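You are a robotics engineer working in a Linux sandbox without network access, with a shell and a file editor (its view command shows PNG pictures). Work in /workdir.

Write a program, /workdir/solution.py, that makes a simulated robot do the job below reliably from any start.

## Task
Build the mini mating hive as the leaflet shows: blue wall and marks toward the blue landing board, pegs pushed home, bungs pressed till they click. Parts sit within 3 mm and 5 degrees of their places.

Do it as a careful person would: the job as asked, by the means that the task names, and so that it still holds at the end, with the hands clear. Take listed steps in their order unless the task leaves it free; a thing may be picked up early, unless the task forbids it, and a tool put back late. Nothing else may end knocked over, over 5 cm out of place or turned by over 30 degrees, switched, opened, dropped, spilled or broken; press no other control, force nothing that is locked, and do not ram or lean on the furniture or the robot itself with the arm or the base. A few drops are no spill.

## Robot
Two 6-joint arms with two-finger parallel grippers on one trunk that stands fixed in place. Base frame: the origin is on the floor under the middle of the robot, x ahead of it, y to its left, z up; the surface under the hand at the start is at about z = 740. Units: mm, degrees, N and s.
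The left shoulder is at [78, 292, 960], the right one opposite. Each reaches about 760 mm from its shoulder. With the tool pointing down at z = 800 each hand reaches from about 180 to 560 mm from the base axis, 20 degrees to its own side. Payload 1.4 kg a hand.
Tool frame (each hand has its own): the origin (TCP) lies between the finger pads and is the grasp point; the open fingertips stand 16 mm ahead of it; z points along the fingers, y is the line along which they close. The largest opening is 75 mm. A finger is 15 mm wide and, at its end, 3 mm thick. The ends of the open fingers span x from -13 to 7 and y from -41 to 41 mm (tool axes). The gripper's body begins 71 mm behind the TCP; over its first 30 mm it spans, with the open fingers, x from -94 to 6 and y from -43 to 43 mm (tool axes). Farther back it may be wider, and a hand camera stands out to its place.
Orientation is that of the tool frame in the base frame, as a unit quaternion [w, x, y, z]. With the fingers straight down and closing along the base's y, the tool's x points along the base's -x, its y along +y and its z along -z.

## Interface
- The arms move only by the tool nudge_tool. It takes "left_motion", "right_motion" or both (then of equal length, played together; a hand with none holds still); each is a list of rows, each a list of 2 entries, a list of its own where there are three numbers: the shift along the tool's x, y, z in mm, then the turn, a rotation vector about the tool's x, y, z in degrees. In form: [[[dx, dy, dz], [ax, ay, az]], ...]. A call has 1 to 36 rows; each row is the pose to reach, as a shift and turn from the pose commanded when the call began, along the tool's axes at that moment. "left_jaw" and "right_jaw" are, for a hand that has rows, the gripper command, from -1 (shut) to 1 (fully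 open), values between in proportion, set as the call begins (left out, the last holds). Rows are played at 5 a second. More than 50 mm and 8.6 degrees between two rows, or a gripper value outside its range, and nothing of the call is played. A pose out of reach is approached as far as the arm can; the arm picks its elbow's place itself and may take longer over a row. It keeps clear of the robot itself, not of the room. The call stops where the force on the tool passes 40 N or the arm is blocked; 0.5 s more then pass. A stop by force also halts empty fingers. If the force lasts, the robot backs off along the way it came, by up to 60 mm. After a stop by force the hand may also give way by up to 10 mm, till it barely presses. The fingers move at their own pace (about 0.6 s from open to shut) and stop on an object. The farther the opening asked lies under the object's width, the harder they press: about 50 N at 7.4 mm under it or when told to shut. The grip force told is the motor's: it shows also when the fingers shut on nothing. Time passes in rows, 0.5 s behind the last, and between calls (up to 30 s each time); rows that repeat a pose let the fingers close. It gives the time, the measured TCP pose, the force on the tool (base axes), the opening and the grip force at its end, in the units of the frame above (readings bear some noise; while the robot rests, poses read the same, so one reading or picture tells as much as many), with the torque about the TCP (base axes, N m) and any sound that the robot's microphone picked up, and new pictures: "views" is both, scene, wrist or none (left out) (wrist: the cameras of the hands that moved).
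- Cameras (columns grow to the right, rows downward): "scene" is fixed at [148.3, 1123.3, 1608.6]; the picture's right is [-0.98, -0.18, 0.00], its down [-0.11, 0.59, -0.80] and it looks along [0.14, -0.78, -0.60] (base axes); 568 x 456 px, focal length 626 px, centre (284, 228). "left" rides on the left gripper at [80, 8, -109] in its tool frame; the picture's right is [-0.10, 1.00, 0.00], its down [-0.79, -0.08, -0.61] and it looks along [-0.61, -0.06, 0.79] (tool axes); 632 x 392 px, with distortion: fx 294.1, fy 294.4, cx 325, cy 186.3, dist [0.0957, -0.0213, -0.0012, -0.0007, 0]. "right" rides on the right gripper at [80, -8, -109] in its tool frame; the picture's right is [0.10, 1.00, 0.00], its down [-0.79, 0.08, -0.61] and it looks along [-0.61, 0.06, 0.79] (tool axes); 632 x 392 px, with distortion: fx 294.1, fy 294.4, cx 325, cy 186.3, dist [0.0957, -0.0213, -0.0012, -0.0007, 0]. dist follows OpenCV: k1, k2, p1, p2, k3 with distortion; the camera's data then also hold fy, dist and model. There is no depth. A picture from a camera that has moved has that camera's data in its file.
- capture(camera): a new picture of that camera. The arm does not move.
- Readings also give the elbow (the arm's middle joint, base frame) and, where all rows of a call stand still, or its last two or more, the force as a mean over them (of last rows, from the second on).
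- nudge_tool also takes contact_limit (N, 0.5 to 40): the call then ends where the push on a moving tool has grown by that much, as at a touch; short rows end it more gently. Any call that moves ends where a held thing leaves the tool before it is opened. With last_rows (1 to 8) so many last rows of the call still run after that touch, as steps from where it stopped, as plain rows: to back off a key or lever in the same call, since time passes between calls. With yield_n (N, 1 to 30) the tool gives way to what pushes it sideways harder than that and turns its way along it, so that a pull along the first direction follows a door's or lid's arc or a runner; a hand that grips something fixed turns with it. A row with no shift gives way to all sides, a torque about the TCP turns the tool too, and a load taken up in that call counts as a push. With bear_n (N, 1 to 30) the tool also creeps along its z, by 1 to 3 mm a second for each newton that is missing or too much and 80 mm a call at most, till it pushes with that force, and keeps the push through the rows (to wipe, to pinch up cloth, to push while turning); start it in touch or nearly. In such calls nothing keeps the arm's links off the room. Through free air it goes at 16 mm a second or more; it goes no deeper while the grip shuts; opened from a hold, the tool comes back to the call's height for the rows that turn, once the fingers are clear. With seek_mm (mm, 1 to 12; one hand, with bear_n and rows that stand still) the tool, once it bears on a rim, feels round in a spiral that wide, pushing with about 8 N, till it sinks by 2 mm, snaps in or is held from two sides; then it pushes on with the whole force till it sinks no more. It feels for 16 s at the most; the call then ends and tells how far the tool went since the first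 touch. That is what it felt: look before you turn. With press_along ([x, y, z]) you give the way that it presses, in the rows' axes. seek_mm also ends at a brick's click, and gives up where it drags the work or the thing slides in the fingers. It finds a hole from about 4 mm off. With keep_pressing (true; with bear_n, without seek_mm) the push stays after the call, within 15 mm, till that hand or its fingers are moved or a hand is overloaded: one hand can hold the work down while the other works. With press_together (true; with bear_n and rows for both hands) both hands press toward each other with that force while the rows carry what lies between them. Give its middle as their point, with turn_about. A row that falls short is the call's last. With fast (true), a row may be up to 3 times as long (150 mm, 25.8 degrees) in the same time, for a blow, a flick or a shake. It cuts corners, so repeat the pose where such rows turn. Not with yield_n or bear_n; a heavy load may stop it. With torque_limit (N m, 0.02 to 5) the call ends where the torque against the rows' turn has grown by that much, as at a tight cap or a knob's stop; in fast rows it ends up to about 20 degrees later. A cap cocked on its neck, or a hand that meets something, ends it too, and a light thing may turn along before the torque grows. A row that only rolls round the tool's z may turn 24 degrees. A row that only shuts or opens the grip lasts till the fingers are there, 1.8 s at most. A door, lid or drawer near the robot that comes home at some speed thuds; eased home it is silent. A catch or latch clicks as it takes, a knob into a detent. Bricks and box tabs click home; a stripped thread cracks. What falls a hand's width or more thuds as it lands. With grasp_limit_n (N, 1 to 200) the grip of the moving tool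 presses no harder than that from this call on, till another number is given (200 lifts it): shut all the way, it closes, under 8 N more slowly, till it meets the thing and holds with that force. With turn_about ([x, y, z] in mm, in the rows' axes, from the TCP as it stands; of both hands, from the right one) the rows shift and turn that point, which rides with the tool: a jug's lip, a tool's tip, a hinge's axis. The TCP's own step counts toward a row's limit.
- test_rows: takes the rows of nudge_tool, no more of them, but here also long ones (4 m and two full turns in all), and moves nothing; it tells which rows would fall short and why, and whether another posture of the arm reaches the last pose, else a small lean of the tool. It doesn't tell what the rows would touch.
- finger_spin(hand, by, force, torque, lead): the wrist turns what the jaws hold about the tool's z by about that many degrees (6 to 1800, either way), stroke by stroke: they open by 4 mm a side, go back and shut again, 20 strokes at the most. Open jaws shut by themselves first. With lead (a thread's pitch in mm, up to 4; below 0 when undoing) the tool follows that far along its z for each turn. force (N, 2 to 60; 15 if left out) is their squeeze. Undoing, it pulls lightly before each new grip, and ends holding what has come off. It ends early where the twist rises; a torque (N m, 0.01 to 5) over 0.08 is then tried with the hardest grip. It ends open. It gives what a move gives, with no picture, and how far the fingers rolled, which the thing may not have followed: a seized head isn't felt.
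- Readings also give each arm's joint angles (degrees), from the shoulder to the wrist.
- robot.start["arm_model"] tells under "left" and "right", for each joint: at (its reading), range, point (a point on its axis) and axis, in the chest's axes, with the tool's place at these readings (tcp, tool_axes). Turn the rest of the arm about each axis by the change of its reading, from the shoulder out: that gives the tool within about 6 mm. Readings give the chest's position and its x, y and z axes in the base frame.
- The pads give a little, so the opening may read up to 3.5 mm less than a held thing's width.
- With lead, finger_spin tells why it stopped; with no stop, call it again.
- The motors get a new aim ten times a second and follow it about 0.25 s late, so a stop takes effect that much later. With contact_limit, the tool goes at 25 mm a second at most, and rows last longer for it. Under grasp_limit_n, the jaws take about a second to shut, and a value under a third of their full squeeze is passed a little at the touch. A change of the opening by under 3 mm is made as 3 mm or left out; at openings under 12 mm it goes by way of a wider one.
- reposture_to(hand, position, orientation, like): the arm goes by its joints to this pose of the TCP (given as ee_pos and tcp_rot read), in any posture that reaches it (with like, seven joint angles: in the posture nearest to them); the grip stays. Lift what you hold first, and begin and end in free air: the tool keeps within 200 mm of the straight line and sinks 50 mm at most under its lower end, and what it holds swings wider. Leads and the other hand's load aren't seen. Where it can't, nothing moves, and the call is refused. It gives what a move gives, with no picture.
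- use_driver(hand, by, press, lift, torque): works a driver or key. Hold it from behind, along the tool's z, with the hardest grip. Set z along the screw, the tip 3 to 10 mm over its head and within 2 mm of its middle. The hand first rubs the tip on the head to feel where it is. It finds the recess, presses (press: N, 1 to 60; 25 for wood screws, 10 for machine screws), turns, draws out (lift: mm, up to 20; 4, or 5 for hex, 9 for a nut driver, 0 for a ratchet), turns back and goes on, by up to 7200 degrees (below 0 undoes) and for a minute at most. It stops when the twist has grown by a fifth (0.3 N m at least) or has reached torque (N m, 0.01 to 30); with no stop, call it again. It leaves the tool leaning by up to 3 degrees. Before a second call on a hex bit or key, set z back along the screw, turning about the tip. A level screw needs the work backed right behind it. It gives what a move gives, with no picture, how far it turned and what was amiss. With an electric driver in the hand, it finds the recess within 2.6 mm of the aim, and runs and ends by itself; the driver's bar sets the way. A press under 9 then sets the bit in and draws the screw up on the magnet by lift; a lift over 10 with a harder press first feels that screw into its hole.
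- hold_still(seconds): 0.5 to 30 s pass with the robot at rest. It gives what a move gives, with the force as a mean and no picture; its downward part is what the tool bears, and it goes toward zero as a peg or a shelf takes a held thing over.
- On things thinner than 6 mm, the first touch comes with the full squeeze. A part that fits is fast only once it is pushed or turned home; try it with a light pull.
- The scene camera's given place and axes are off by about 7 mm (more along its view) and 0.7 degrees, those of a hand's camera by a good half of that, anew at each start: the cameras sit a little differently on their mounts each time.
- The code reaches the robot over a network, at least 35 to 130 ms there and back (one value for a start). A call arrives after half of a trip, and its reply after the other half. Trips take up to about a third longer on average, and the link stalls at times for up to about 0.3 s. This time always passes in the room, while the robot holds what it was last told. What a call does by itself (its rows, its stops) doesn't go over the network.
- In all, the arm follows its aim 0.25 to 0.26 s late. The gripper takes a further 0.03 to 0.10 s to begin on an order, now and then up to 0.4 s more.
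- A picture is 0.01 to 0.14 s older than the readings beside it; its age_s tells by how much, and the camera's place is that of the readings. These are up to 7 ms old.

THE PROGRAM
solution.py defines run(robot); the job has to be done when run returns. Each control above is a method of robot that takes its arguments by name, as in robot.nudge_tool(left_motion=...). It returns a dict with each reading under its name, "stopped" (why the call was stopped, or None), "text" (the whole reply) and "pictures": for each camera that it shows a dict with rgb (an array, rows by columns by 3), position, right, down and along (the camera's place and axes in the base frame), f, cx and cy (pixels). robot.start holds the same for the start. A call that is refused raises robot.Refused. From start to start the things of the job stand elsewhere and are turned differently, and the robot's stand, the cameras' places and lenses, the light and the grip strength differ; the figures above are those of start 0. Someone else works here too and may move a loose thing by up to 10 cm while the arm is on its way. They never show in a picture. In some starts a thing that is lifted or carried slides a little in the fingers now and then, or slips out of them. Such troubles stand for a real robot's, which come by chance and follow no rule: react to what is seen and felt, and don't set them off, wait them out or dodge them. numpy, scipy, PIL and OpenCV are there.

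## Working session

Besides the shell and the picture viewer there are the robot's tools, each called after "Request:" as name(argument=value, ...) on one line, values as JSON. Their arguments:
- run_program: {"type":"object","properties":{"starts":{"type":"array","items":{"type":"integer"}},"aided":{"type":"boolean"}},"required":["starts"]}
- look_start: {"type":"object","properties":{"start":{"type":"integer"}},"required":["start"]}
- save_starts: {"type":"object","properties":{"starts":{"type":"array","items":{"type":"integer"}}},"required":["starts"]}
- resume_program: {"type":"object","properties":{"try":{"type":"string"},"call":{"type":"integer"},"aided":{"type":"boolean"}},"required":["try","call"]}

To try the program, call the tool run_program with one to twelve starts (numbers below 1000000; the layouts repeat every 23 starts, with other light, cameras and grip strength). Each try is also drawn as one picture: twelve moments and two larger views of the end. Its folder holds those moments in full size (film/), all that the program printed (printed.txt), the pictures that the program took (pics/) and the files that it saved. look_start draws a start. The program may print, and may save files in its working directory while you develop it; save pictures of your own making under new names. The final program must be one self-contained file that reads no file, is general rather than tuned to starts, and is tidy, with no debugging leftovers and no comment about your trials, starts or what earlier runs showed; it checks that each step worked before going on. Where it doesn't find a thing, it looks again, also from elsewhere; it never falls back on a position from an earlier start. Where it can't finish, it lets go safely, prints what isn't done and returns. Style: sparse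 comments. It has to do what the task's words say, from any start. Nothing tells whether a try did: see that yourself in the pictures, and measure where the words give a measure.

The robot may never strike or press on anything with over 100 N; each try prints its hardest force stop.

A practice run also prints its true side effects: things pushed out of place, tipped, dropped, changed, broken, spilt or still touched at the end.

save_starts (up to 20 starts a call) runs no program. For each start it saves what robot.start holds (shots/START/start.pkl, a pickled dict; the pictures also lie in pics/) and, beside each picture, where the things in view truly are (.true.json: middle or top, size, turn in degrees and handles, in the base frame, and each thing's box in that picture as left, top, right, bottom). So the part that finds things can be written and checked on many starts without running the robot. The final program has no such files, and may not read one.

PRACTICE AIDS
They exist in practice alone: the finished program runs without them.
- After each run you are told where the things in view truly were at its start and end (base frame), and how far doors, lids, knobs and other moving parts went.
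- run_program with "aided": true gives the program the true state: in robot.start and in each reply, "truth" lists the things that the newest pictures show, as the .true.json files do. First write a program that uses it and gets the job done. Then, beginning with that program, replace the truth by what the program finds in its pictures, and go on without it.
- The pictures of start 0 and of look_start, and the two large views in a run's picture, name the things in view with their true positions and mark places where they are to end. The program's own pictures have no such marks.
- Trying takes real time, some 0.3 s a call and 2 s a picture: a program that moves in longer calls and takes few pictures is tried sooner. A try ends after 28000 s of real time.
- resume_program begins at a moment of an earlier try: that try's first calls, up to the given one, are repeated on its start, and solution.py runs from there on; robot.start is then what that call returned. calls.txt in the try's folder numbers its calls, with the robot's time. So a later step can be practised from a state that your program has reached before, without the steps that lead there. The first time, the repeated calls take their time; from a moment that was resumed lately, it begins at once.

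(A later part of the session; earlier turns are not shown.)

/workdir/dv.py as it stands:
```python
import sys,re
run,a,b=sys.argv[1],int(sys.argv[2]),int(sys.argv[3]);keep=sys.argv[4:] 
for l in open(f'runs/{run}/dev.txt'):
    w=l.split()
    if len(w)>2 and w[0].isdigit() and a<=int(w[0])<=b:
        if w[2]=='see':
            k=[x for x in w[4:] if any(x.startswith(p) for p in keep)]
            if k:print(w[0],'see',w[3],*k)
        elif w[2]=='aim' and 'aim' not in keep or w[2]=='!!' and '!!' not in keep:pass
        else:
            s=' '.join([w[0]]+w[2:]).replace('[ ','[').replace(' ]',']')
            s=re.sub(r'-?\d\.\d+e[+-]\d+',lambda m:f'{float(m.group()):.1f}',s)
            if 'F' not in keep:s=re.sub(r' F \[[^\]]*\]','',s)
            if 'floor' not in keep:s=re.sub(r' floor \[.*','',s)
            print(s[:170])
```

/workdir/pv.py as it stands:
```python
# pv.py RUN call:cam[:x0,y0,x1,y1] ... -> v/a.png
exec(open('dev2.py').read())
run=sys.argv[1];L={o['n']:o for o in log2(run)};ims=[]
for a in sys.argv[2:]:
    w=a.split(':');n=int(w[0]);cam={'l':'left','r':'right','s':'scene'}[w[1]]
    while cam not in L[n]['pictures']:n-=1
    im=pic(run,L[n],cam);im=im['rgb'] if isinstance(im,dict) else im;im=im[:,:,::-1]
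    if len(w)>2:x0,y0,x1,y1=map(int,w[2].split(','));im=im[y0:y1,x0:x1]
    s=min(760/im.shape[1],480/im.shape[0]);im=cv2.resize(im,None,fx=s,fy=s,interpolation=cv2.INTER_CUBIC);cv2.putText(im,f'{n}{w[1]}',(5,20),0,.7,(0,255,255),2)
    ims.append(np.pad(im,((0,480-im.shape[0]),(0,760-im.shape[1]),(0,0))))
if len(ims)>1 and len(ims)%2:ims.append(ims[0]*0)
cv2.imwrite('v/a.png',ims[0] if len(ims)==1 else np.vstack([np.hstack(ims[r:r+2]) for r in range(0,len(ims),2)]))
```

```bash
cd /workdir && cat src/f_find.py src/i_site.py
```

```text
# ---------------------------------------------------------------- finding things by their colours

# an area of (log(red / green), log(blue / green)) and a range of log(green), in hundredths and relative to the table
TONES = {TABLE: (rect(-9, 9, -9, 9), -50, 25), PLY: (rect(-40, -10, -5, 28), 55, 200), PINE: (rect(-36, -5, -10, 17), 10, 200), PRINT: (rect(-40, -10, 0, 35), 30, 200),
         WHITE: ([(-40, 17), (-22, 4), (-6, 4), (-15, 35), (-40, 35)], -20, 200), STEEL: (rect(-37, -19, 17, 37), -35, 52),
         GLASS: (rect(-37, -19, 15, 33), 0, 50), BLACK: (rect(-37, -7, 6, 37), -200, -35), RACK: (rect(-10, 10, -30, -2), 20, 80),
         BLUE: (rect(-130, -50, 30, 130), -200, 200), GREEN: (rect(-130, -50, -130, -10), -200, 200),
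         ORANGE: (rect(20, 48, -130, -45), -200, 200), WAX: (rect(-12, 12, -110, -40), -200, 50),
         YELLOW: ([(-38, -8), (-20, -10), (-8, -35), (18, -55), (20, -130), (-30, -130)], -90, 200),
         RED: ([(22, 21), (22, 45), (130, 45), (130, -30), (80, -20), (55, 10)], -200, 200),
         BRICK: ([(20, 6), (45, 4), (70, -20), (70, -55), (40, -50), (20, -15)], -200, 200)}
rng = np.random.default_rng(0)
DIRECTIONS = np.array([unit([np.cos(2.4 * k + 1), np.sin(2.4 * k + 1), np.tan(np.arcsin(k / 100 - .995))]) for k in range(200)])


@functools.lru_cache(24)
def tones(view):
    """The three channels, in hundredths and with 128 for the table."""
    r, g, b = cv2.split(np.log(cv2.GaussianBlur(view.rgb, (0, 0), .7).astype(np.float32) + 6))
    tone = np.stack([r - g - .34, b - g + .34, g - 4.48])
    coarse = tone[:, ::6, ::6].reshape(3, -1)
    table = coarse[:, (abs(coarse) < [[.12], [.12], [.45]]).all(0)]
    middle = np.median(table, 1)[:, None, None] if table.shape[1] > 500 else 0
    return np.clip((tone - middle) * 100 + 128.5, 0, 255).astype(np.uint8)


@functools.lru_cache(None)
def tone_tables(colour):
    area, low, high = TONES[colour]
    hues = cv2.fillPoly(np.zeros((256, 256), np.float32), [np.array(area) + 128], 1)
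    return cv2.GaussianBlur(hues, (0, 0), 2.5), np.clip(np.minimum(np.arange(256) - 128 - low, high + 128 - np.arange(256)) / 15 + .5, 0, 1).astype(np.float32)


def colour_share(view, colour):
    (red, blue, light), (hues, lights) = tones(view), tone_tables(colour)
    return hues[blue, red] * cv2.LUT(light, lights)


@functools.lru_cache(None)
def confusable(a, b):
    return a == PRINT or a == GREY and b in (WHITE, STEEL, GLASS, BLACK, PRINT) or a in TONES and all((x * y).max() > .6 for x, y in zip(tone_tables(a), tone_tables(b)))


def probes(items, reach, up, top, most=80):
    """For each colour, pairs of points just inside and just outside the borders of its faces."""
    pairs = {}
    for shape, T in items:
        for loops, normal, colour, lift in shape.faces:
            shows = colour in TONES and up @ T[:3, :3] @ normal > (.5 if colour == RACK else -.5)
            for k, loop in enumerate(loops if shows else []):
                a = shape.vertices[loop]
                along = np.roll(a, -1, 0) - a
                area, length = np.cross(a, along).sum(0) @ normal / 2, norm(along, axis=1)
                if k and abs(area) < 300:
                    continue
                i = rng.choice(len(a), rng.poisson(length.sum() / 3), p=length / length.sum())
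                border = a[i] + rng.random((len(i), 1)) * along[i]
                out = np.cross(along[i], normal) / length[i, None] * np.sign(area) * (-1 if k else 1)
                inner, outer = border - out * min(.7 * reach, abs(area) / length.sum()), border + out * reach
                clear = (abs(outer[:, None] - shape.blocks[:, :3]) > shape.blocks[:, 3:] + .5).any(2).all(1) | (lift > 0)
                pairs.setdefault(colour, []).extend(apply(T, np.stack([inner, outer], 1)[clear & (apply(T, inner) @ up < top)]))
    return {colour: (np.array(p)[rng.permutation(len(p))[:most]], len(p) ** .5) for colour, p in pairs.items() if p}


@functools.lru_cache(None)
def surface_points(shape, count=150):
    """Points spread over the faces of a shape, their normals, and from which directions nothing of it hides them."""
    corners, normals = [], []
    for loops, normal, _, _ in shape.faces:
        loop = shape.vertices[loops[0]]
        corners += [(loop.mean(0), loop[i - 1], loop[i]) for i in range(len(loop))]
        normals += [normal] * len(loop)
    corners = np.array(corners)
    area = np.cumsum(norm(np.cross(corners[:, 1] - corners[:, 0], corners[:, 2] - corners[:, 0]), axis=1))
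    k = np.searchsorted(area, (np.arange(count) + .5) / count * area[-1])
    points, normals = (rng.dirichlet([1, 1, 1], count)[..., None] * corners[k]).sum(1), np.array(normals)[k]
    relative = shape.blocks[:, :3] - points[:, None]
    own = (abs(relative + .3 * normals[:, None]) < shape.blocks[:, 3:]).all(2)
    middle, half = relative / DIRECTIONS[:, None, None], shape.blocks[:, 3:] / abs(DIRECTIONS[:, None, None])
    hit = (middle + half).min(3) > np.maximum((middle - half).max(3), .3)
    return points, normals, ~(hit & ~own).any(2)


def evolve(Ts, judge, centre, radius, free, finest):
    """Improves the best of these poses by trial, keeping unlike ones alive; gives (score, pose), best first."""
    scores = judge(Ts)
    for keep, spread in zip((240, 160, 120, 100, 80, 70, 60, 50, 50, 50), np.geomspace(.25 * radius + 4 * finest, finest, 10)):
        order = np.argsort(-scores)[:4 * keep]
        marks = np.c_[Ts[order, :3, :3].reshape(-1, 9), (Ts[order, :3, :3] @ centre + Ts[order, :3, 3]) / radius]
        rivals = np.tril(cdist(marks, marks) < .8, -1).sum(1)
        Ts = np.repeat(Ts[order[np.argsort(-scores[order] * .85 ** rivals)[:keep]]], 12, 0)
        change = rng.normal(size=(len(Ts), 6)) * free * spread * (np.arange(len(Ts)) % 12 > 0)[:, None] * rng.random((len(Ts), 1))
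        R = Rotation.from_rotvec(change[:, 3:] / radius).as_matrix() @ Ts[:, :3, :3]
        Ts[:, :3, 3] += change[:, :3] + (Ts[:, :3, :3] - R) @ centre
        Ts[:, :3, :3] = R
        scores = judge(Ts).reshape(-1, 12)
        Ts, scores = Ts[np.arange(len(scores)) * 12 + scores.argmax(1)], scores.max(1)
    return [(scores[k], Ts[k]) for k in np.argsort(-scores)]


def moved_points(Ts, points):
    return ((Ts[:, :3].reshape(-1, 4).astype(np.float32)) @ np.c_[points, np.ones(len(points))].T.astype(np.float32)).reshape(len(Ts), 3, -1)


class Finder:
    """Looks for things in a set of views, leaving out what known things hide or explain."""

    def __init__(self, world, views, ignore=()):
        self.sights = []
        for view in views:
            world.recall(view)
            eye = inv(view.arm.camera())
            items = [(t.shape, eye @ t.T) for t in world.in_view(view.arm, view) if t not in ignore]
            depth, face = view.render(items)
            free = 1 / np.maximum(cv2.dilate(np.where(view.valid & ~view.behind_hand, depth, 1), np.ones((3, 3))), 1e-4)
            self.sights.append((view, eye, free, face.astype(np.int16), [f[2] for shape, _ in items for f in shape.faces]))

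    def evidence(self, sight, colour):
        """For each pixel: how well it shows the colour, and up to what distance that tells something."""
        view, _, free, face, colours = sight
        known = {c: confusable(c, colour) for c in set(colours)}
        unclear = cv2.dilate(np.array([known[c] for c in colours] + [0], np.uint8)[face], np.ones((5, 5)))
        return cv2.merge([colour_share(view, colour), np.where(unclear, -1, free).astype(np.float32)])

    def volume(self, colour, low, size, step):
        """How consistently each cell of a box shows the colour."""
        nx, ny, nz = size.tolist()
        total, weight = np.full((nz, ny, nx), .03, np.float32), np.full((nz, ny, nx), .4, np.float32)
        for sight in self.sights:
            view, eye, image = sight[0], sight[1], self.evidence(sight, colour)
            K = np.array([[view.f, 0, view.c[0]], [0, view.f, view.c[1]], [0, 0, 1]])
            across = (np.arange(nx) * eye[2, 0] + np.arange(ny)[:, None] * eye[2, 1]).astype(np.float32) * step
            for k in range(nz):
                corner = apply(eye, low + k * step * UP)
                share, free = cv2.split(cv2.warpPerspective(image, K @ np.c_[eye[:3, :2] * step, corner], (nx, ny),
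                                                            flags=cv2.WARP_INVERSE_MAP | cv2.INTER_NEAREST))
                distance = across + np.float32(corner[2] + step / 2)
                w = ((distance < free) & (distance > 50)) * (1e5 / (distance * distance + 3e4))
                total[k] += w * share
                weight[k] += w
        return np.pad(total / weight, 1)

    def search(self, items, low, high, rest=None, step=4., avoid=(), turn=180):
        """Likely poses in a box. With rest they are that pose, turned and shifted over the table."""
        up, free = (0 * UP, np.ones(6)) if rest is None else (rest[2, :3], np.array([1, 1, 0, 0, 0, 1]))
        pairs, volumes, starts = probes(items, step, up, high[2] - TABLE_Z + 1), {}, []
        for colour, (points, _) in pairs.items():
            top = high[2] if rest is None else min(apply(rest, points)[..., 2].max() + step, high[2])
            volume = volumes[colour] = self.volume(colour, low, np.ceil((np.r_[high[:2], max(top, low[2])] - low) / step).astype(int) + 1, step)
            for place, radius in avoid:
                x, y = ((place - low) / step + 1).astype(int)[:2].tolist()
                volume *= cv2.circle(np.ones(volume.shape[1:], np.float32), (x, y), int(radius / step), .1, -1)
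            for point in points[:12, 0]:
                layer = 0 if rest is None else int(np.clip((apply(rest, point)[2] - low[2]) / step + 1.5, 1, len(volume) - 2))
                part, n = volume if rest is None else volume[layer:layer + 1], 700 // len(pairs)
                cells = np.flatnonzero(part >= .3 * part.max())
                chance = part.ravel()[cells].astype(float) ** 3
                places = low + step * (np.transpose(np.unravel_index(rng.choice(cells, n, p=chance / chance.sum()), part.shape))[:, ::-1] - 1)
                Ts = np.tile(np.eye(4) if rest is None else rest, (n, 1, 1))
                turns = Rotation.random(n, rng) if rest is None else Rotation.from_rotvec(rng.uniform(-turn, turn, (n, 1)) * RAD * UP)
                Ts[:, :3, :3] = turns.as_matrix() @ Ts[:, :3, :3]
                Ts[:, :3, 3] += (places - Ts[:, :3, :3] @ point - Ts[:, :3, 3]) * free[:3]
                starts.append(Ts)

        def judge(Ts):
            total, to_cells = 0, pose(1.5 - low / step, np.eye(3) / step) @ Ts
            for colour, (points, weight) in pairs.items():
                x, y, z = np.moveaxis(moved_points(to_cells, points.reshape(-1, 3)).astype(np.int32), 1, 0)
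                values = volumes[colour].ravel()[np.ravel_multi_index((z, y, x), volumes[colour].shape, mode="clip")]
                total = total + weight * (values[:, ::2].mean(1) - (.6 if rest is not None else .8) * values[:, 1::2].mean(1))
            return total / sum(weight for _, weight in pairs.values())

        Ts, points = np.concatenate(starts), np.vstack([p[:, 0] for p, _ in pairs.values()])
        return evolve(Ts, judge, points.mean(0), norm(points.std(0)), free, step / 4)

    def orient(self, shape, place):
        """Likely poses of a part of one colour near a place, by how well outline and shading fit the views."""
        points, normals, bare = surface_points(shape)
        centre, colour, merits, used = points.mean(0), shape.faces[0][2], [], []
        cloud = place + rng.normal(size=(60, 3)) * shape.radius / 3
        for view, eye, free, *_ in self.sights:
            around = apply(eye, cloud)
            limit = cv2.remap(free, *view.pixels(around)[None].astype(np.float32).transpose(2, 0, 1), cv2.INTER_NEAREST)[0]
            merits.append(np.mean((limit > around[:, 2] - shape.radius) & (around[:, 2] > 50)) ** 2 / norm(around.mean(0)))
        for k in np.argsort(merits)[::-1][:np.count_nonzero(merits)][:7]:
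            view, eye = self.sights[k][:2]
            share, free = cv2.split(self.evidence(self.sights[k], colour))
            lit = np.clip((tones(view)[0].astype(np.float32) + tones(view)[2] - 281) / 30, -1, 1)
            used.append((view, eye, cv2.merge([2 * share - .9, .5 * share * lit, free])))

        def judge(Ts):
            total, upward = np.zeros(len(Ts)), np.clip((Ts[:, 2, :3] @ normals.T - .45) / .35, -1, 1).astype(np.float32)
            for view, eye, image in used:
                seen = eye @ Ts
                x, y, z = np.moveaxis(moved_points(seen, points), 1, 0)
                toward = inv(seen)[:, :3, 3] - centre
                toward /= norm(toward, axis=1)[:, None]
                facing = np.maximum(toward @ normals.T, 0).astype(np.float32) * bare[(toward @ DIRECTIONS.T).argmax(1)]
                scale = np.float32(view.f) / np.maximum(z, 20)
                fits, lit, free = cv2.split(cv2.remap(image, x * scale + np.float32(view.c[0]), y * scale + np.float32(view.c[1]), cv2.INTER_LINEAR))
                total += (facing * (fits + lit * upward) * (z < free + 3)).mean(1)
            sunk = np.maximum(TABLE_Z - 1 - moved_points(Ts, points)[:, 2].min(1), 0)
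            return total * 4 / max(len(used), 1) - .04 * sunk

        Ts = np.tile(np.eye(4), (2400, 1, 1))
        square = Rotation.from_rotvec(rng.uniform(-3.2, 3.2, (1200, 1)) * UP) * Rotation.create_group("O")[rng.integers(24, size=1200)]
        Ts[:, :3, :3] = np.r_[Rotation.random(1200, rng).as_matrix(), square.as_matrix()]
        Ts[:, :3, 3] = place - Ts[:, :3, :3] @ centre + rng.normal(size=(len(Ts), 3)) * shape.radius / 12
        return evolve(Ts, judge, centre, norm(points.std(0)), np.ones(6), .5)

    def table_outline(self):
        low, step = np.array([0, -900, TABLE_Z]), 8.
        shown = self.volume(TABLE, low, np.array([140, 225, 1]), step)[1, 1:-1, 1:-1] > .45
        cells = cv2.findNonZero(cv2.dilate(cv2.erode(shown.astype(np.uint8), np.ones((5, 5))), np.ones((7, 7))))
        return cv2.approxPolyDP(cv2.convexHull(cells), 1, True)[:, 0] * step + low[:2]


ON_TABLE = pose([0, 0, TABLE_Z])


def best_views(world, centre, views):
    ranked = []
    for view in views:
        world.recall(view)
        x, y, z = apply(inv(view.arm.camera()), centre)
        ranked.append(max(z, 1) * (1 + (x / z) ** 4 + 8 * (y / z) ** 4 + 4 * (y > 0) * (1 - min(abs(x / z), .8))) + 1e6 * (z < 40))
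    return [views[k] for k in np.argsort(ranked)]


def agreement(world, bodies, views):
    """Fits these bodies to the views; gives the share of their edges that was found."""
    scores = []
    for view in views:
        world.recall(view)
        scores += world.observe(view.arm, view, bodies, .3).values()
    return sum(share * n for share, n in scores) / (sum(n for _, n in scores) + 5)


def distinct(found, shape, most):
    kept = []
    for score, T in found:
        points = apply(T, shape.vertices[::max(len(shape.vertices) // 24, 1)])
        if score > .6 * found[0][0] and len(kept) < most and all(
< truncated lines 245-322 >
...elf, robot):
        self.robot, self.world = robot, World()
        self.hands = [Hand(self.world, name, robot) for name in ("left", "right")]
        self.room, self.leaflet, self.floor, self.wall_rack, self.frame_rack, self.small_rack = (Body(self.world, *entry, loose=False) for entry in (
            ("room", room_shape(rect(-800, 2400, -2400, 2400))), ("leaflet", leaflet_shape()), ("floor", floor_shape()),
            ("wall rack", rack_shape(85, 12.5, WALL_PITCH, 5, (38, 52, 4, 10, 43))), ("frame rack", rack_shape(60, 19, FRAME_PITCH, 4, (40, 52, 9, 15, 34))),
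            ("small rack", small_rack_shape())))
        self.parts = [Body(self.world, name, shape) for name, shape, count in (
            ("blue wall", end_wall_shape(BLUE), 1), ("green wall", end_wall_shape(GREEN), 1), ("partition", partition_shape(), 1),
            ("long wall", long_wall_shape(), 2), ("frame", frame_shape(), 4), ("lid", lid_shape(), 1), ("cover", cover_shape(), 1),
            ("cup", cup_shape(), 1), ("ladder", ladder_shape(), 1), ("screen", screen_shape(), 1), ("yellow slide", slide_shape(YELLOW), 1),
            ("white slide", slide_shape(WHITE), 1), ("bung", bung_shape(), 2), ("peg", peg_shape(), 2)) for _ in range(count)]
        self.small_parts = self.named("yellow slide", "white slide", "bung", "peg")
        self.bases = [self.floor, self.wall_rack, self.frame_rack, self.small_rack]
        self.fitted, self.certainty, self.outline, self.samples, self.racked = self.bases + self.parts, {self.floor: 1}, None, {}, {}
        self.room.reset(np.eye(4), np.zeros(6))

    def named(self, *names):
        return [part for part in self.parts if part.name in names]

    def other(self, hand):
        return self.hands[hand is self.hands[0]]

    def obstacles(self, *without):
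        return joined([placed(b.T, b.shape.blocks) for b in self.world.bodies if b.known and b not in without and b.parent not in self.hands])

    def travel(self, hand, T, opening=None, corridor=()):
        """Takes a hand to a pose. An empty other hand makes way if it blocks the path, or the corridor to be used next."""
        other, goal = self.other(hand), hand.angles_for(T)
        if not np.isfinite(goal).all():
            raise NoWay("a pose is out of reach")
        widest = max(hand.opening, opening or 0)
        crowded = clearance(hand.boxes(np.array([goal, *corridor]), widest), other.boxes(other.q)).min() < 20
        for make_way in (crowded, True):
            if make_way and not other.load:
                self.park(other)
            if self.move(hand, goal, opening):
                return
        raise NoWay(f"no free way for the {hand.name} arm")

    def move(self, hand, goal, opening=None):
        other, widest = self.other(hand), max(hand.opening, opening or 0)
        obstacles = joined([self.obstacles(), other.boxes(other.q)])
        path = find_path(hand.side, hand.q, goal, lambda q: arm_room(hand, q, widest, obstacles, load=hand.load))
        if path is not None:
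            hand.follow(path, opening)
        return path is not None and norm((hand.q - goal) * MM_PER_DEGREE) < 60

    def park(self, hand):
        if abs(hand.q - PARKED).max() > 4 and not self.move(hand, PARKED):
            raise NoWay(f"the {hand.name} arm cannot make way")

    def photograph(self, *hands):
        reply = self.robot.nudge_tool(views="wrist", **{hand.name + "_motion": [[[0, 0, 0], [0, 0, 0]]] for hand in hands})
        hands[0].take_in(reply)
        return [View(reply["pictures"][hand.name], hand, [h.posture for h in self.hands]) for hand in hands]

    def study(self, views):
        """Refines all that is known. Gives for each body the share of edges found on it and on what it holds, NaN if it did not show."""
        found, shown = collections.Counter(), collections.Counter()
        for view in views:
            self.world.recall(view)
            for body, (share, count) in self.world.observe(view.arm, view, self.fitted).items():
                for whole in (body, body.parent):
                    found[whole] += share * count
                    shown[whole] += count
        self.world.recall()
        say("   see", "".join(v.arm.name[0] for v in views), " ".join(f"{short(b)}:{found[b] / shown[b] * 100:.0f}/{shown[b]}" for b in self.fitted if shown[b] >= 8))  #dev
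        return {body: found[body] / shown[body] if shown[body] >= (12 if body.loose else 50) else np.nan for body in self.fitted}

    def look(self, hands, *suspects, doubt=DOUBTFUL):
        """A suspect that fits the new pictures badly may have moved, and is tried again with more freedom."""
        views = self.photograph(*hands)
        shares = self.study(views)
        for body in suspects:
            if shares[body] < max(doubt, body.least):
                before, last = self.world.snapshot(), body.T
                body.shake(5)
                again = self.study(views)
                if again[body] > max(shares[body] + .08, body.least + min(gap(last, body.T)[0], 12) / 40 * (body.least <= LIKELY)):
                    say("   shifted", body.name, untwist(inv(before[0][1][self.world.bodies.index(body)]) @ body.local).round(1))  #dev
                    shares = again
                else:
                    self.world.restore(before)
        return shares

    def lookout(self, hands, scenery, seen_from, avoid=(), nearest=0, backdrop=0):
        """The hand and its pose that show most of the first of these (shape, pose), and of so many more, from a new side, keeping off some boxes."""
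        centre, best = apply(scenery[0][1], scenery[0][0].centre), (0, None, None)
        obstacles, Ts = joined([self.obstacles(), *avoid]), pose(centre) @ LOOKOUTS[norm(LOOKOUTS[:, :3, 3], axis=1) > nearest]
        for hand in hands:
            q, eyes, view = hand.angles_for(Ts), Ts @ hand.mount(), self.samples[hand]
            toward = eyes[:, :3, 3] - centre
            distance = norm(toward, axis=1)
            novelty = cdist(toward / distance[:, None], [unit(point - centre) for point in seen_from] + [-UP]).min(1).clip(0, 1)
            merit = np.nan_to_num(novelty / (2 + strain(q)) / (900 + norm((q - hand.q) * MM_PER_DEGREE, axis=1)))
            usable = np.flatnonzero(merit)
            usable = usable[clearance(hand.boxes(q[usable]), obstacles) > 25]
            for k in usable[np.argsort(-(merit / distance * rng.uniform(.6, 1, len(merit)))[usable])[:12]]:
                eye = inv(eyes[k])
                items = [(shape, eye @ T) for n, (shape, T) in enumerate(scenery + [(hand.shape, Ts[k])]) if n <= backdrop or view.may_show(shape, eye @ T)]
                shown, *behind = [len(edges) + 1 for edges in view.edges(items, range(backdrop + 1), eye[:3, 2], 6.)]
                best = max(best, (merit[k] / (1 / shown + 1 / (sum(behind) or np.inf)), hand, Ts[k]), key=lambda entry: entry[0])
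        return best[1:]

    def scenery(self, *without):
        return [(b.shape, b.T) for b in self.world.bodies if b.known and b not in without]

    def look_round(self, body, *distances):
        """Pictures from several sides of where something was last known to be, from at least these distances."""
        views, holders = [], [hand for hand in self.hands if hand.load]
        places = [hand.camera()[:3, 3] for hand in holders]
        for nearest in distances:
            hand, T = self.lookout([h for h in self.hands if not h.load], [(body.shape, body.T)] + self.scenery(body) + [(h.shape, h.T) for h in holders],
                                   places, [h.boxes(h.q) for h in holders], nearest)
            if hand:
                places.append((T @ hand.mount())[:3, 3])
                with contextlib.suppress(NoWay):
                    self.travel(hand, T)
                    views += self.photograph(hand)
        return views

    def look_over(self, scatter=0):
        """Pictures of the whole table; with scatter, from new places."""
        views = []
        for hand in [h for h in self.hands if not h.load]:
            for x, y, yaw, pitch in OVERVIEW + scatter * rng.uniform(-1, 1, OVERVIEW.shape) * [1, 1, 1, 0]:
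                T = pose([x, y * hand.side, 965], facing(yaw * hand.side, pitch))
                q = hand.angles_for(T[None])
                if (q < Q_MAX).all() and clearance(hand.boxes(q), self.obstacles())[0] > 15:
                    with contextlib.suppress(NoWay):
                        self.park(self.other(hand))
                        self.travel(hand, T)
                        views += self.photograph(hand)
        return views

    def calibrate(self, view):
        """Ties a hand's camera to the floor of the hive, if the view shows it."""
        world, floor, before = self.world, self.floor, self.world.snapshot()
        found = Finder(world, [view], [floor]).search([(floor.shape, np.eye(4))], np.array([150, -300, 755.]), (800, 500, 755),
                                                      ON_TABLE @ pose(R=rz(-90)), 8., turn=60)
        for _, T in distinct(found, floor.shape, 3):
            if not floor.known:
                floor.reset(T, LYING * [99, 99, 0, 0, 0, 30])
            world.constrain(adjoint(inv(floor.T)) @ (floor.jacobian() - view.arm.jacobian(True)), untwist(inv(floor.T) @ T), [7, 7, 40, 9, 9, 3])
            if world.observe(view.arm, view, [floor]).get(floor, [0])[0] > .7:
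                return True
            world.restore(before)
        return False

    def search(self, body, views, rests=(), around=None, **hints):
        """Looks for a body in these views, all over the table or around a point."""
        built = any(part.parent is self.floor for part in self.parts)
        low = np.r_[np.maximum(self.outline.min(0) - 30, (100, -650)), TABLE_Z + 1]
        high = np.r_[np.minimum(self.outline.max(0), (860, 720)), TABLE_Z + (175 if built or body.shape.radius > 70 else 105)]
        if around is not None:
            low[:2], high[:2] = around[:2] - 115 - body.shape.radius, around[:2] + 115 + body.shape.radius
            high[2] = max(high[2], around[2] + body.shape.radius)
        self.certainty[body] = locate(self.world, body, views, low, high, rests, **hints)
        body.least = max(LIKELY, self.certainty[body] - .23 if body.loose else 0)
        self.world.recall()
        say("  search", body.name, round(self.certainty[body], 2), around is not None, body.T[:3, 3].round(), rotvec(body.T[:3, :3]).round())  #dev
        return self.certainty[body] > LIKELY

    def survey(self):
        for hand in self.hands:
            self.samples[hand] = View(self.robot.start["pictures"][hand.name])
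            self.world.find_fingers(hand, self.samples[hand])
        views = []
        for scatter in (0, 25, 40):
            views += self.look_over(scatter)
            if all(any(self.calibrate(view) for view in self.floor_views(views) if view.arm is hand) for hand in self.hands) and self.find_racks(views):
                return self.take_stock(views)
        raise Trouble("the floor of the hive and the racks were not all found")

    def floor_views(self, views):
        return best_views(self.world, self.floor.T[:3, 3] if self.floor.known else [440, 80, TABLE_Z], views)

    def find_racks(self, views):
        self.study(self.floor_views(views)[:8])
        self.outline = Finder(self.world, views).table_outline()
        self.room.shape = room_shape(self.outline)
        return all(self.search(rack, views, [ON_TABLE], contents=[(part, pose([0, pitch * k, 10])) for k, part in enumerate(self.named(*names))])
                   for rack, pitch, names in ((self.wall_rack, WALL_PITCH, ("blue wall", "green wall", "partition", "long wall")), (self.frame_rack, FRAME_PITCH, ("frame",))))

    def take_stock(self, views):
        world, self.racked = self.world, {part: (part.parent, part.local) for part in self.parts if part.parent}
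        for part in self.named("lid", "cover"):
            self.search(part, views, [ON_TABLE])
        self.study(views)
        found = Finder(world, views).search([(self.leaflet.shape, np.eye(4))], np.array([self.floor.T[0, 3] + 60, -650, 725]), np.array([1000, 720, 830]),
                                            ON_TABLE @ pose(R=rz(-90) @ rx(-33)), 8., turn=25)
        world.restore(winner(trials(world, [(self.leaflet, np.eye(4))], distinct(found, self.leaflet.shape, 4), views, LYING * 3)).state)
        for body in self.named("cup", "ladder", "screen") + [self.small_rack]:
            self.search(body, views, [ON_TABLE])
        for slide, y in zip(self.named("yellow slide", "white slide"), (-20, 26)):
            self.search(slide, views, [rest for rest, _ in slide.shape.rests[:4]], likely=[self.small_rack.T @ pose([0, y, 10], rz(a)) for a in HALF_TURN])
        for part in self.named("bung", "peg"):
            self.search(part, views)
        for part in self.parts:
            if self.certainty.setdefault(part, 1) < .55:
                self.search(part, views, [ON_TABLE] if part.shape.radius > 55 else [], likely=[part.T])
        self.study(views)

    def find(self, body):
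        """Looks for something again: close to where it was, then all over the table."""
        say(" find", body.name)  #dev
        for thing in (body, *self.racked.get(body, ())[:1]):
            thing.shake(3)
        views = self.look_round(body, 180, 180, 0, 0)
        for everywhere in (False, True):
            if everywhere:
                views += self.look_over(25)
            shares = self.study(views)
            for base in self.bases:
                if base is not body and shares[base] < base.least - .1:
                    self.relocate(base, views, everywhere)
            if self.relocate(body, views, everywhere):
                return
        raise Trouble(f"the {body.name} was not found")

    def relocate(self, body, views, everywhere):
        """Finds a body with all that it holds. One that has not moved after all shows faintly, and is trusted on fewer edges."""
        last, parent, before = body.T, body.parent, self.world.snapshot()
        rests = [pose(last[2, 3] * UP, last[:3, :3])] + [rest for rest, _ in body.shape.rests[:3]] if body.loose else [ON_TABLE]
        rack, slot = self.racked.get(body, (None, None))
        in_rack = [rack.T @ pose([x, 0, 0]) @ slot for x in (0, -6, 6) if rack]
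        if not self.search(body, views, rests, None if everywhere else apply(last, body.shape.centre), likely=[last] + in_rack,
                           contents=[(part, part.local) for part in self.parts if part.parent is body]):
            self.world.restore(before)
            return False
        say("  moved by", np.round(difference(body.shape, last, body.T), 1))  #dev
        if max(difference(body.shape, last, body.T)) < 3:
            body.attach(parent)
            body.least = FAINT
        if any(max(difference(body.shape, T, body.T)) < 6 for T in in_rack):
            body.attach(rack)
        return True
```

```bash
cd /workdir && sed -n '/^def distinct/,$p' src/f_find.py; head -20 src/i_site.py; python3 pv.py 027_start41 213:l 215:r 217:r 220:l 2>&1 | tail -3; grep -n "" runs/027_start41/calls.txt | sed -n '210,222p' | cut -c1-150; ls runs/027_start41/pics | sed -n '1,200p' | awk '$0>="205" && $0<"226"'
```

```text
def distinct(found, shape, most):
    kept = []
    for score, T in found:
        points = apply(T, shape.vertices[::max(len(shape.vertices) // 24, 1)])
        if score > .6 * found[0][0] and len(kept) < most and all(
                norm(points[:, None] - apply(other, shape.vertices), axis=2).min(1).max() > 4 + .05 * shape.radius for _, other in kept):
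            kept.append((score, T))
    return kept


def flipped(shape, T):
    """The poses above the table in which the main block of a shape stays where it is at this one."""
    middle = pose(shape.blocks[0, :3])
    Ts = [T @ middle @ pose(R=rot(180 * axis)) @ inv(middle) for axis in np.eye(3)]
    return [T for T in Ts if apply(T, shape.vertices)[:, 2].min() > TABLE_Z - 5]


Trial = collections.namedtuple("Trial", "merit share pose state")


def trials(world, group, found, views, spread, shuffled=False):
    """Tries poses of a group [(body, pose in the group)] against the edges in the best views."""
    results, before, first = [], world.snapshot(), group[0][0]
    for score, T in found:
        first.reset(T, spread)
        for body, place in group[1:]:
            body.reset(T @ place, [1, 1, .2, .5, .2, .5], first)
        best = best_views(world, apply(T, first.shape.centre), views)[:5]
        share = agreement(world, [body for body, _ in group], rng.permutation(best) if shuffled else best)
        results.append(Trial(share + min(score, 1) / 2, share, first.T, world.snapshot()))
        world.restore(before)
    return results


def winner(results):
    return max(results, key=lambda trial: trial.merit)


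def locate(world, body, views, low, high, rests=(), contents=(), likely=()):
    """Finds a part: at the likely poses, else resting in one of these ways, else in any pose. Gives the share of its edges found."""
    group, shape, tried = [(body, np.eye(4)), *contents], body.shape, collections.defaultdict(list)
    items, small = [(b.shape, T) for b, T in group], shape.radius < 60
    best = winner([Trial(0, 0, None, world.snapshot())] + trials(world, group, [(.5, T) for T in likely], views, LOOSE * 1.2 if body.loose else LYING * 3))
    finder = Finder(world, views, [b for b, _ in group])
    rounds = [None] * small + list(rests) * (1 if len(rests) > 1 else 3) + [None] * 3 * body.loose
    for k, rest in enumerate(rounds):
        if best.share > max(.8 - .05 * k, .6):
            break
        found = finder.search(items, low, high, rest, avoid=tried[id(rest)])
        place = apply(found[0][1], shape.weight_centre)
        if rest is None and small:
            found = finder.orient(shape, apply(found[0][1], surface_points(shape)[0].mean(0)))
        found = distinct(found, shape, 7 if small else 3)
        if len(shape.turns) == 1 and found:
            found += [(found[0][0], T) for T in flipped(shape, found[0][1])]
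        outcome = trials(world, group, found, views, LOOSE * 1.5 if rest is None or len(rests) > 1 else LYING * 4)
        if max((trial.share for trial in outcome), default=0) < (.4 if rest is None else .25):
            tried[id(rest)].append((place, shape.radius))
        best = winner([best] + outcome)
    for _ in range(3):
        if body.loose and .2 < best.share < (.9 if small else .6):
            variants = [(2 * (best.merit - best.share), T) for T in [best.pose] * 2 + flipped(shape, best.pose) * small]
            best = winner([best] + trials(world, group, variants, views, LOOSE * (2 if small else 3.5), True))
    world.restore(best.state)
    return best.share

# ---------------------------------------------------------------- the table: moving over it and looking at it

def facing(yaw=0, pitch=0, roll=0):
    """A tool orientation: straight down, then raised by pitch toward the heading yaw and rolled about its own axis."""
    return rz(yaw) @ ry(-pitch) @ DOWN @ rz(roll)


# x, y, heading and pitch of the left hand; the right hand takes the mirror images
OVERVIEW = np.array([(380, 120, 0, 0), (460, 120, 90, 0), (260, -60, 30, 0), (370, -30, -25, 18), (260, 240, 30, 0), (260, 360, -30, 0),
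                     (420, 480, -60, 0), (460, 480, -90, 0), (460, 360, -60, 0), (500, 240, -120, 0)])
LOOKOUTS = np.array([pose(R=facing(yaw, pitch, roll)) @ backed(distance) for yaw in range(-150, 151, 25) for distance in (85, 130, 185, 250)
                     for pitch, roll in [(0, 0), *itertools.product((25, 50, 70), (-45, 0, 45))]])
PARKED = np.array([-57., 10, 82, 72, 90, 0])


class Site:
    def __init__(self, robot):
        self.robot, self.world = robot, World()
        self.hands = [Hand(self.world, name, robot) for name in ("left", "right")]
210:210 453.2 s nudge_tool
211:211 454.0 s nudge_tool
212:212 457.7 s nudge_tool
213:213 458.5 s nudge_tool
214:214 463.9 s nudge_tool
215:215 464.7 s nudge_tool
216:216 468.3 s nudge_tool
217:217 469.1 s nudge_tool
218:218 476.9 s nudge_tool
219:219 480.5 s nudge_tool
220:220 481.3 s nudge_tool
221:221 493.8 s nudge_tool
222:222 494.6 s nudge_tool
```

```bash
cd /workdir && python3 dv.py 027_start61 138 165 lon '!!' F 2>&1 | cut -c1-260 | head -40; python3 dv.py 027_start32 74 98 bun '!!' F 2>&1 | cut -c1-260 | head -40; python3 dv.py 027_start23 521 567 cov '!!' F 2>&1 | cut -c1-230 | head -60
```

```text
138 see lr lon3:89/336 lon4:42/43
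138 deviation [0.2 0.3] [0.1 -0.1 -0.1 -0. 0. -0.3] 0.0
138 DONE long wall
138 CHECKPOINT 2 cpu 89 rss 288
138 pick long wall left seat 21.7 lean -32,0 w 5.0 [-0. 0. 109. 0. 180. 0.]
140 see l lon4:89/270
140 see l lon4:89/271
142 see l lon3:100/13 lon4:85/278
143 at grasp [1.5 -1.8 -0.4 0.2 0.1 -0.1] 37.89380164735972
144 at grasp [-1.9 -0.6 0.1 -0. -0.1 0.2] 37.89380164735972
145 at grasp [0.5 -0.8 0.2 -0. 0. -0.] 37.89380164735972
146 width 15.6 5.0 9.1
147 !! stopped in row 11 (left hand): the held thing left the tool; the commanded pose is now the measured one ['stopped in row 11 (left hand): the held thing left the to
147 TROUBLE Trouble('the left arm stopped in row 11 (left hand): the held thing left the tool; the commanded pose is now the measured one')
148 DROPPED long wall
148 find long wall
157 see llll lon3:90/185 lon4:21/1151
157 search long wall 0.81 True [635. 455. 750.] [-2. 2. -79.]
157 moved by [27.4 33.5]
157 pick long wall left seat 21.7 lean -32,0 w 5.0 [-17. 0. 109. 0. 180. 0.]
159 see l lon4:88/261
159 see l lon4:84/271
161 see l lon4:86/282
162 at grasp [0.2 -1.1 0.3 -0.1 -0. 0.1] 37.89380164735972
163 width 16.0 5.0 10.0
165 width 7.7
74 see l bun17:98/56
74 aside bung
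74 pick bung right lay 21.5 lean 0,0 w 18.8 [-1. -2. -20. 0. 0. 54.]
76 see r bun16:81/69
78 see r bun16:53/43
78 see r bun16:69/64
78 shifted bung [1.1 1.3 -3. 0.3 -0.6 -0.2]
79 at grasp [-1. 0.6 -0.9 0.2 -0.1 -0.6] 35.8
80 width 18.2 18.8 58.7
82 see r bun16:45/78
82 see r bun16:44/78
82 in hand [3.3 0. 20.5 -0. 0. -54.]
87 search bung 0.39 True [385. 46. 801.] [81. -31. 64.]
87 move bung right lay 20.8
88 !! stopped in row 27 (right hand): the held thing left the tool; the commanded pose is now the measured one ['stopped in row 27 (right hand): the held thing left the t
88 TROUBLE Trouble('the right arm stopped in row 27 (right hand): the held thing left the tool; the commanded pose is now the measured one')
89 DROPPED bung
89 find bung
98 see rrrr bun16:0/228 bun17:88/8
98 search bung 0.78 True [497. -421. 758.] [-98. 13. 59.]
98 moved by [61. 87.1]
98 aside white slide
98 pick white slide left lay 14.1 lean 0,0 w 40.0 [0. 12. 90. 91. 91. -52.]
521 TROUBLE Trouble('staged drop')
522 DROPPED cover
522 find cover
530 see rrrr cov:22/1053
530 search cover 0.9 True [385. -239. 740.] [-0. 0. -95.]
530 moved by [30.7 16.]
530 pick cover right seat 2.1 lean 0,0 w 28.0 [-58. -7. 25. -110. 110. 30.]
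532 see r cov:86/352
534 see r cov:87/394
535 at grasp [0.1 0.5 -0.9 -0. -0. 0.1] 50.0
536 width 27.4 28.0 49.8
538 see r cov:80/454
538 in hand [6.8 -58. 26. 110.4 -110.5 -29.6]
538 move cover right seat 0.2
539 q right [57. 52. 43. 64. 114. 55.]
539 TROUBLE NoWay('no free way for the left arm')
545 !! None ['the left forearm leant on something, up to 27 N']
546 !! None ['the left forearm leant on something, up to 25 N']
546 search cover 0.67 True [388. 69. 907.] [-1. -0. -90.]
546 slipped by [2.2 0.3]
546 move cover right seat 0.2
547 !! None ['the left forearm leant on something, up to 22 N']
547 q right [57. 52. 44. 63. 114. 55.]
548 !! None ['the left forearm leant on something, up to 21 N']
549 !! None ['the left forearm leant on something, up to 10 N']
549 see lr cov:72/697
549 in hand [6.8 -58. 25.9 110.3 -110.4 -29.6]
550 !! None ['the left forearm leant on something, up to 10 N']
551 !! None ['the left forearm leant on something, up to 10 N']
551 see lr cov:70/489
551 in hand [6.8 -58. 25.8 110.3 -110.4 -29.6]
551 line 28.8 [-5.6 0.7 28.2] [0.2 -0.2 0.1] F [-3.2, -8.5, -2.6]
552 !! None ['the left forearm leant on something, up to 10 N']
553 !! None ['the left forearm leant on something, up to 10 N']
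554 !! None ['the left forearm leant on something, up to 10 N']
555 !! None ['the left forearm leant on something, up to 10 N']
555 see lr cov:70/554
555 in hand [6.9 -58. 25.9 110.2 -110.3 -29.7]
555 line 28.2 [-2.7 -0.6 27.5] [0.1 -0.3 -0.1] F [-0.7, -1.3, -1.2]
556 !! None ['the left forearm leant on something, up to 10 N']
556 land 25.7 [-2.9 -0.6 24.7] [-0.1 -0.5 0.] F [0.0, 0.5, -0.4]
557 !! None ['the left forearm leant on something, up to 9 N']
557 land 25.0 [-3.1 -0.4 24.1] [-0. -0.4 0.] F [-4.3, -6.5, 1.5]
558 !! None ['the left forearm leant on something, up to 9 N']
558 sweep [1. 0.] 0.6 26.3 [-2.1 -0.5 24.8] [-0. -0.7 -0.] F [3.3, 4.2, 0.2]
559 !! None ['the left forearm leant on something, up to 9 N']
559 sweep [1. 0.] 1.1 28.9 [1.9 -2.4 25.4] [-0.4 -1.6 -0.1] F [3.2, 6.5, 0.2]
560 !! None ['the left forearm leant on something, up to 9 N']
560 sweep [1. 0.] 1.1 29.2 [3.4 -3.1 25.] [-0.5 -1.9 -0.1] F [0.6, 3.0, -2.4]
561 !! None ['the left forearm leant on something, up to 9 N']
561 pushed 1.5 16.2 [2.2 -0.4 15.9] [0.1 -0.1 0.1] F [2.8, 4.8, -2.3]
561 ENTER cover 23 try 0 ok 16.2 [2.2 -0.4 15.9] [0.1 -0.1 0.1] F [2.8, 4.8, -2.3]
562 !! None ['the left forearm leant on something, up to 9 N']
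562 lowered 1.2 [-0.7 -0.8 0.9] [0. 0.1 -0.] F [0.6, 1.6, 4.4]
563 !! None ['the left forearm leant on something, up to 9 N']
563 lowered 1.0 [-0.8 -1.1 0.4] [0.2 0.2 0.1] F [2.2, 7.7, 9.0]
564 !! None ['the left forearm leant on something, up to 9 N']
565 !! None ['the left forearm leant on something, up to 9 N']
566 !! None ['the left forearm leant on something, up to 9 N']
567 !! None ['the left forearm leant on something, up to 9 N']
```

```bash
cd /workdir && cat src/h_hand.py
```

```text
# ---------------------------------------------------------------- moving a hand

STANDOFF, SHOULDER = 4.5, np.eye(6)[1]


def eased(count):
    return (1 - np.cos(np.pi * np.arange(1, count + 1) / count)) / 2


class Trouble(Exception):
    """A step did not go as planned."""


SETBACKS = Trouble, ArithmeticError, ValueError, IndexError, cv2.error


class NoWay(Trouble):
    """An arm cannot get to a pose."""


class Mislaid(Trouble):
    def __init__(self, part):
        super().__init__(f"the {part.name} is not where it was thought to be")
        self.part = part


class Hand(ArmModel):
    """A joint slides when its command leads it by its friction, and rests when the command is on it. The friction is learnt on the way."""
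    STIFFNESS = np.array([80, 80, 80, 10, 10, 10]) * RAD * 1000
    EXTRA_LAG = np.array([.1, 0, 0, .45, .4, .45])
    SCATTER = np.array([.8, .8, .8, .08, .08, .08])

    def __init__(self, world, name, robot):
        super().__init__(world, name)
        self.robot, self.load, self.width, self.adrift, self.clicked = robot, None, 0., False, False
        self.learnt, self.doubt = np.r_[np.ones(6), np.zeros(7)], np.diag(np.r_[[.13] * 6, [.06] * 6, 0] ** 2)
        world.arms.append(self)
        self.read(robot.start)

    def read(self, reply):
        super().read(reply)
        self.reply, self.posture = reply, (self.q, self.play, self.opening)

    def take_in(self, reply):
        self.clicked |= "snap" in reply["text"] or "click" in reply["text"]
        for hand in self.world.arms:
            hand.read(reply)
            if reply["stopped"] or f"{hand.name} hand out of reach" in reply["text"]:
                hand.command, hand.adrift = hand.q, True

    @property
    def empty(self):
        return self.opening < 1.1

    def carry(self, part, width=0.):
        self.load, self.width = part, width or self.width
        self.doubt[12] = self.doubt[:, 12] = 0
        self.learnt[12] = part.shape.weight if part else 0
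        self.doubt[12, 12] = (self.learnt[12] / 2) ** 2

    def boxes(self, q, opening=None):
        return arm_boxes(self, q, self.opening if opening is None else opening, self.load)

    def motion(self, q, points):
        """How points of the tool frame move for one degree of each joint."""
        twists, points = joint_twists(self.side, q), apply(forward(self.side, q), np.reshape(points, (-1, 3)))
        return twists[:3] + np.cross(twists[3:].T, points[:, None]).transpose(0, 2, 1) * RAD

    def give(self, q, point, force):
        """The lead of the commands that makes a point of the tool push with this force."""
        return force @ self.motion(q, point)[0] / RAD / self.STIFFNESS

    def lead(self, q, ways):
        """The lead that slides the joints these ways, and how it depends on what is learnt."""
        lever = self.motion(q, [-44, 0, -136])[0, 2] / RAD / 1000
        friction = [.59, .04, .45, .78, .73, .88] + abs(lever) * [0, 3.8, 1.9, 4.1, 20, 0]
        weight = self.give(q, apply(self.load.local, self.load.shape.weight_centre), UP) if self.load else np.zeros(6)
        terms = np.c_[np.diag(ways * friction), np.eye(6), weight]
        return terms @ self.learnt + lever * [0, .6, .77, .65, 11, 0], terms

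    def scatter(self, q):
        """Covariance of where the sliding joints end up."""
        J = np.linalg.inv(adjoint(inv(forward(self.side, q))) @ joint_twists(self.side, q)) * self.SCATTER
        return J @ J.T + .07 ** 2 * np.eye(6)

    def nudge(self, rows, opening=None, **options):
        if opening is not None:
            options[self.name + "_jaw"] = float(np.clip(opening / 37.5 - 1, -1, 1))
        options[self.name + "_motion"] = [[row[:3].tolist(), row[3:].tolist()] for row in rows]
        self.take_in(self.robot.nudge_tool(**options))

    def send(self, commands, opening=None):
        commands = np.clip(commands, Q_MIN - .4, Q_MAX + .4)
        if not np.isfinite(commands).all():
            raise Trouble("a pose is out of reach")
        for first in range(0, len(commands), 36):
            self.regain_track()
            batch, before = commands[first:first + 36], self.command
            self.command = batch[-1]
            try:
                self.nudge([untwist(inv(forward(self.side, before)) @ T) for T in forward(self.side, batch)], None if first else opening, fast=True)
            except self.robot.Refused as reason:
                self.command, self.adrift = before, True
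                raise Trouble(f"the {self.name} arm refused a move: {reason}")
            if self.reply["stopped"]:
                raise Trouble(f"the {self.name} arm {self.reply['stopped']}")
            if self.load and self.empty:
                raise Mislaid(self.load)

    def regain_track(self):
        """Rows count from the command, which a stop changes. This sets it to the present pose."""
        if self.adrift:
            position, orientation, angles = (list(self.reply[f"{self.name}_{key}"]) for key in ("ee_pos", "tcp_rot", "joint angles"))
            with contextlib.suppress(self.robot.Refused):
                reply = self.robot.reposture_to(hand=self.name, position=position, orientation=orientation, like=angles)
                self.command, self.adrift = self.q, False
                self.take_in(reply)

    def drive(self, path, opening=None, free=False, extra=0):
        """Goes through these postures, one a row. Joints that would hardly move are left at rest."""
        path = np.vstack([self.link, path])
        if not np.isfinite(path).all():
            raise Trouble("a pose is out of reach")
        path = np.where(np.ptp(path, axis=0) > .06, path, path[0])
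        steps = np.diff(np.vstack([path[0], path, path[-1]]), axis=0)
        ways = np.sign(np.where(steps[:-1] != 0, steps[:-1], steps[1:]))
        commands = path + [self.lead(q, way)[0] for q, way in zip(path, ways)] + extra
        commands[1:-1] += self.EXTRA_LAG * (steps[1:-2] + steps[2:-1]) / 2
        self.send(np.vstack([commands, commands[-1]]), opening)
        slid = (ways[-1] != 0) & (ways[-1] * (path[-1] - path[max(len(path) - 4, 0)]) > .15)
        if free and slid.any():
            H, miss = self.lead(path[-1], ways[-1])[1][slid], (path[-1] - self.link)[slid]
            self.doubt += np.diag(np.r_[[.008] * 12, 0] ** 2)
            precision = np.linalg.inv(H @ self.doubt @ H.T + self.scatter(path[-1])[np.ix_(slid, slid)])
            surprise = miss @ precision @ miss
            gain = self.doubt @ H.T @ precision / max(1, surprise / 10) * (surprise < 40)
            self.learnt, self.doubt = self.learnt + gain @ miss, self.doubt - gain @ H @ self.doubt
            self.adrift |= bool(surprise > 60)
            if surprise > 40: say("   surprise", round(surprise), miss.round(1), slid * 1)  #dev

    def follow(self, path, opening=None):
        rows = []
        for a, b in zip(path, path[1:]):
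            shift, turn = gap(forward(self.side, a), forward(self.side, b))
            rows += [a + (b - a) * share for share in eased(int(max(shift / 40, turn / 9, abs(b - a).max() / 8)) + 3)]
        self.drive(rows, opening)

    def line(self, start, T):
        """Postures that take the tool straight from a posture to a pose."""
        begin = self.tool_at(start)
        shift, turn = gap(begin, T)
        shares = eased(int(np.sqrt(max(shift, 3 * turn))) + 1)
        path = self.angles_for(np.array([blend(begin, T, share) for share in shares]))
        return path + np.outer(1 - shares, start - self.angles_for(begin))

    def glide(self, T, opening=None, free=True):
        self.drive(self.line(self.link, T), opening, free)

    def aim(self, points, goals, axes, slack, usual, beyond):
        """Trims the arm until the shoulder alone would lower points of the tool to their goals. Gives its step to there and beyond."""
        for tries in range(9):
            A, b = axes @ self.motion(self.link, points), (goals - apply(self.T, points)) @ axes.T
            rate, height = A[:, 2].mean(0), -b[:, 2].mean()
            rise = SHOULDER / rate[1]
            A, b = (A - (A @ rise)[..., None] * rate) / slack[:, None], (b + height * A @ rise) / slack
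            say("      aim", abs(b).max(0).round(1), round(height, 1), (usual - self.link + height * rise).round(1))  #dev
            if abs(b).max() < 1 + max(tries - 4, 0) / 4 or tries == 8:
                return -(height + beyond) * rise
            change = self.best_trim(A.reshape(-1, 6) / np.sqrt(len(b)), b.ravel() / np.sqrt(len(b)), usual - self.link)
            if not STANDOFF - 1.5 < height + rate @ change < STANDOFF + 2.5:
                change += rise * (STANDOFF - height - rate @ change)
            self.drive([self.link + .7 * change, self.link + change], free=True)

    def best_trim(self, A, b, stray):
        """The change of a few joints that best solves A @ change = b, as each joint that moves adds its scatter."""
        options, scatter = [], self.scatter(self.link)
        for chosen in map(np.array, itertools.product((False, True), repeat=6)):
            if chosen.any() and not chosen[1]:
                B = A * chosen
                change = np.linalg.solve(B.T @ B + np.eye(6) / 2, B.T @ b + stray * chosen / 2)
                cost = norm(b - B @ change) ** 2 + (np.trace(B @ scatter @ B.T) + norm(stray - change) ** 2) / 2
                options.append((cost + 9 * (abs(change[chosen]).min() < .07), change))
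        return min(options, key=lambda option: option[0])[1]

    def swing(self, q, point, shift):
        """The turn of shoulder and wrist that shifts a point of the tool."""
        return np.linalg.solve(self.motion(q, point)[0][:, [1, 3, 4]], shift) @ np.eye(6)[[1, 3, 4]]

    def rises(self, q, point, way):
        """1 if swinging the wrist along this way lifts a point of the tool, -1 if it lowers it."""
        return 1 if self.swing(q, point, way)[1] > 0 else -1

    def bear(self, point, force, shift=np.zeros(3)):
        """Pushes with a point of the tool while shoulder and wrist shift it a little."""
        q, step = self.link, self.swing(self.link, point, shift)
        ways = np.sign(step + SHOULDER * .03)
        command = q + step + self.lead(q, ways)[0] + self.give(q, point, force)
        self.send(self.command + np.outer([.25, .45, .6, .75, .9, 1, 1], command - self.command))

    def click_home(self, point):
        """Presses down with a point of the tool, harder and harder, till something clicks or the wrist can do no more."""
        for force in np.unique(np.minimum(range(4, 29, 4), 11 / abs(self.give(self.link, point, UP)).max())):
            if not self.clicked:
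                self.bear(point, -force * UP)
                say("   pressed", force, self.T[2, 3].round(1), self.reply[self.name + "_wrist_force"], self.clicked)  #dev

    def set_jaw(self, opening, **options):
        self.nudge([np.zeros(6)], opening, **options)

    def relax(self):
        self.send([self.link + self.lead(self.link, np.zeros(6))[0]])
```

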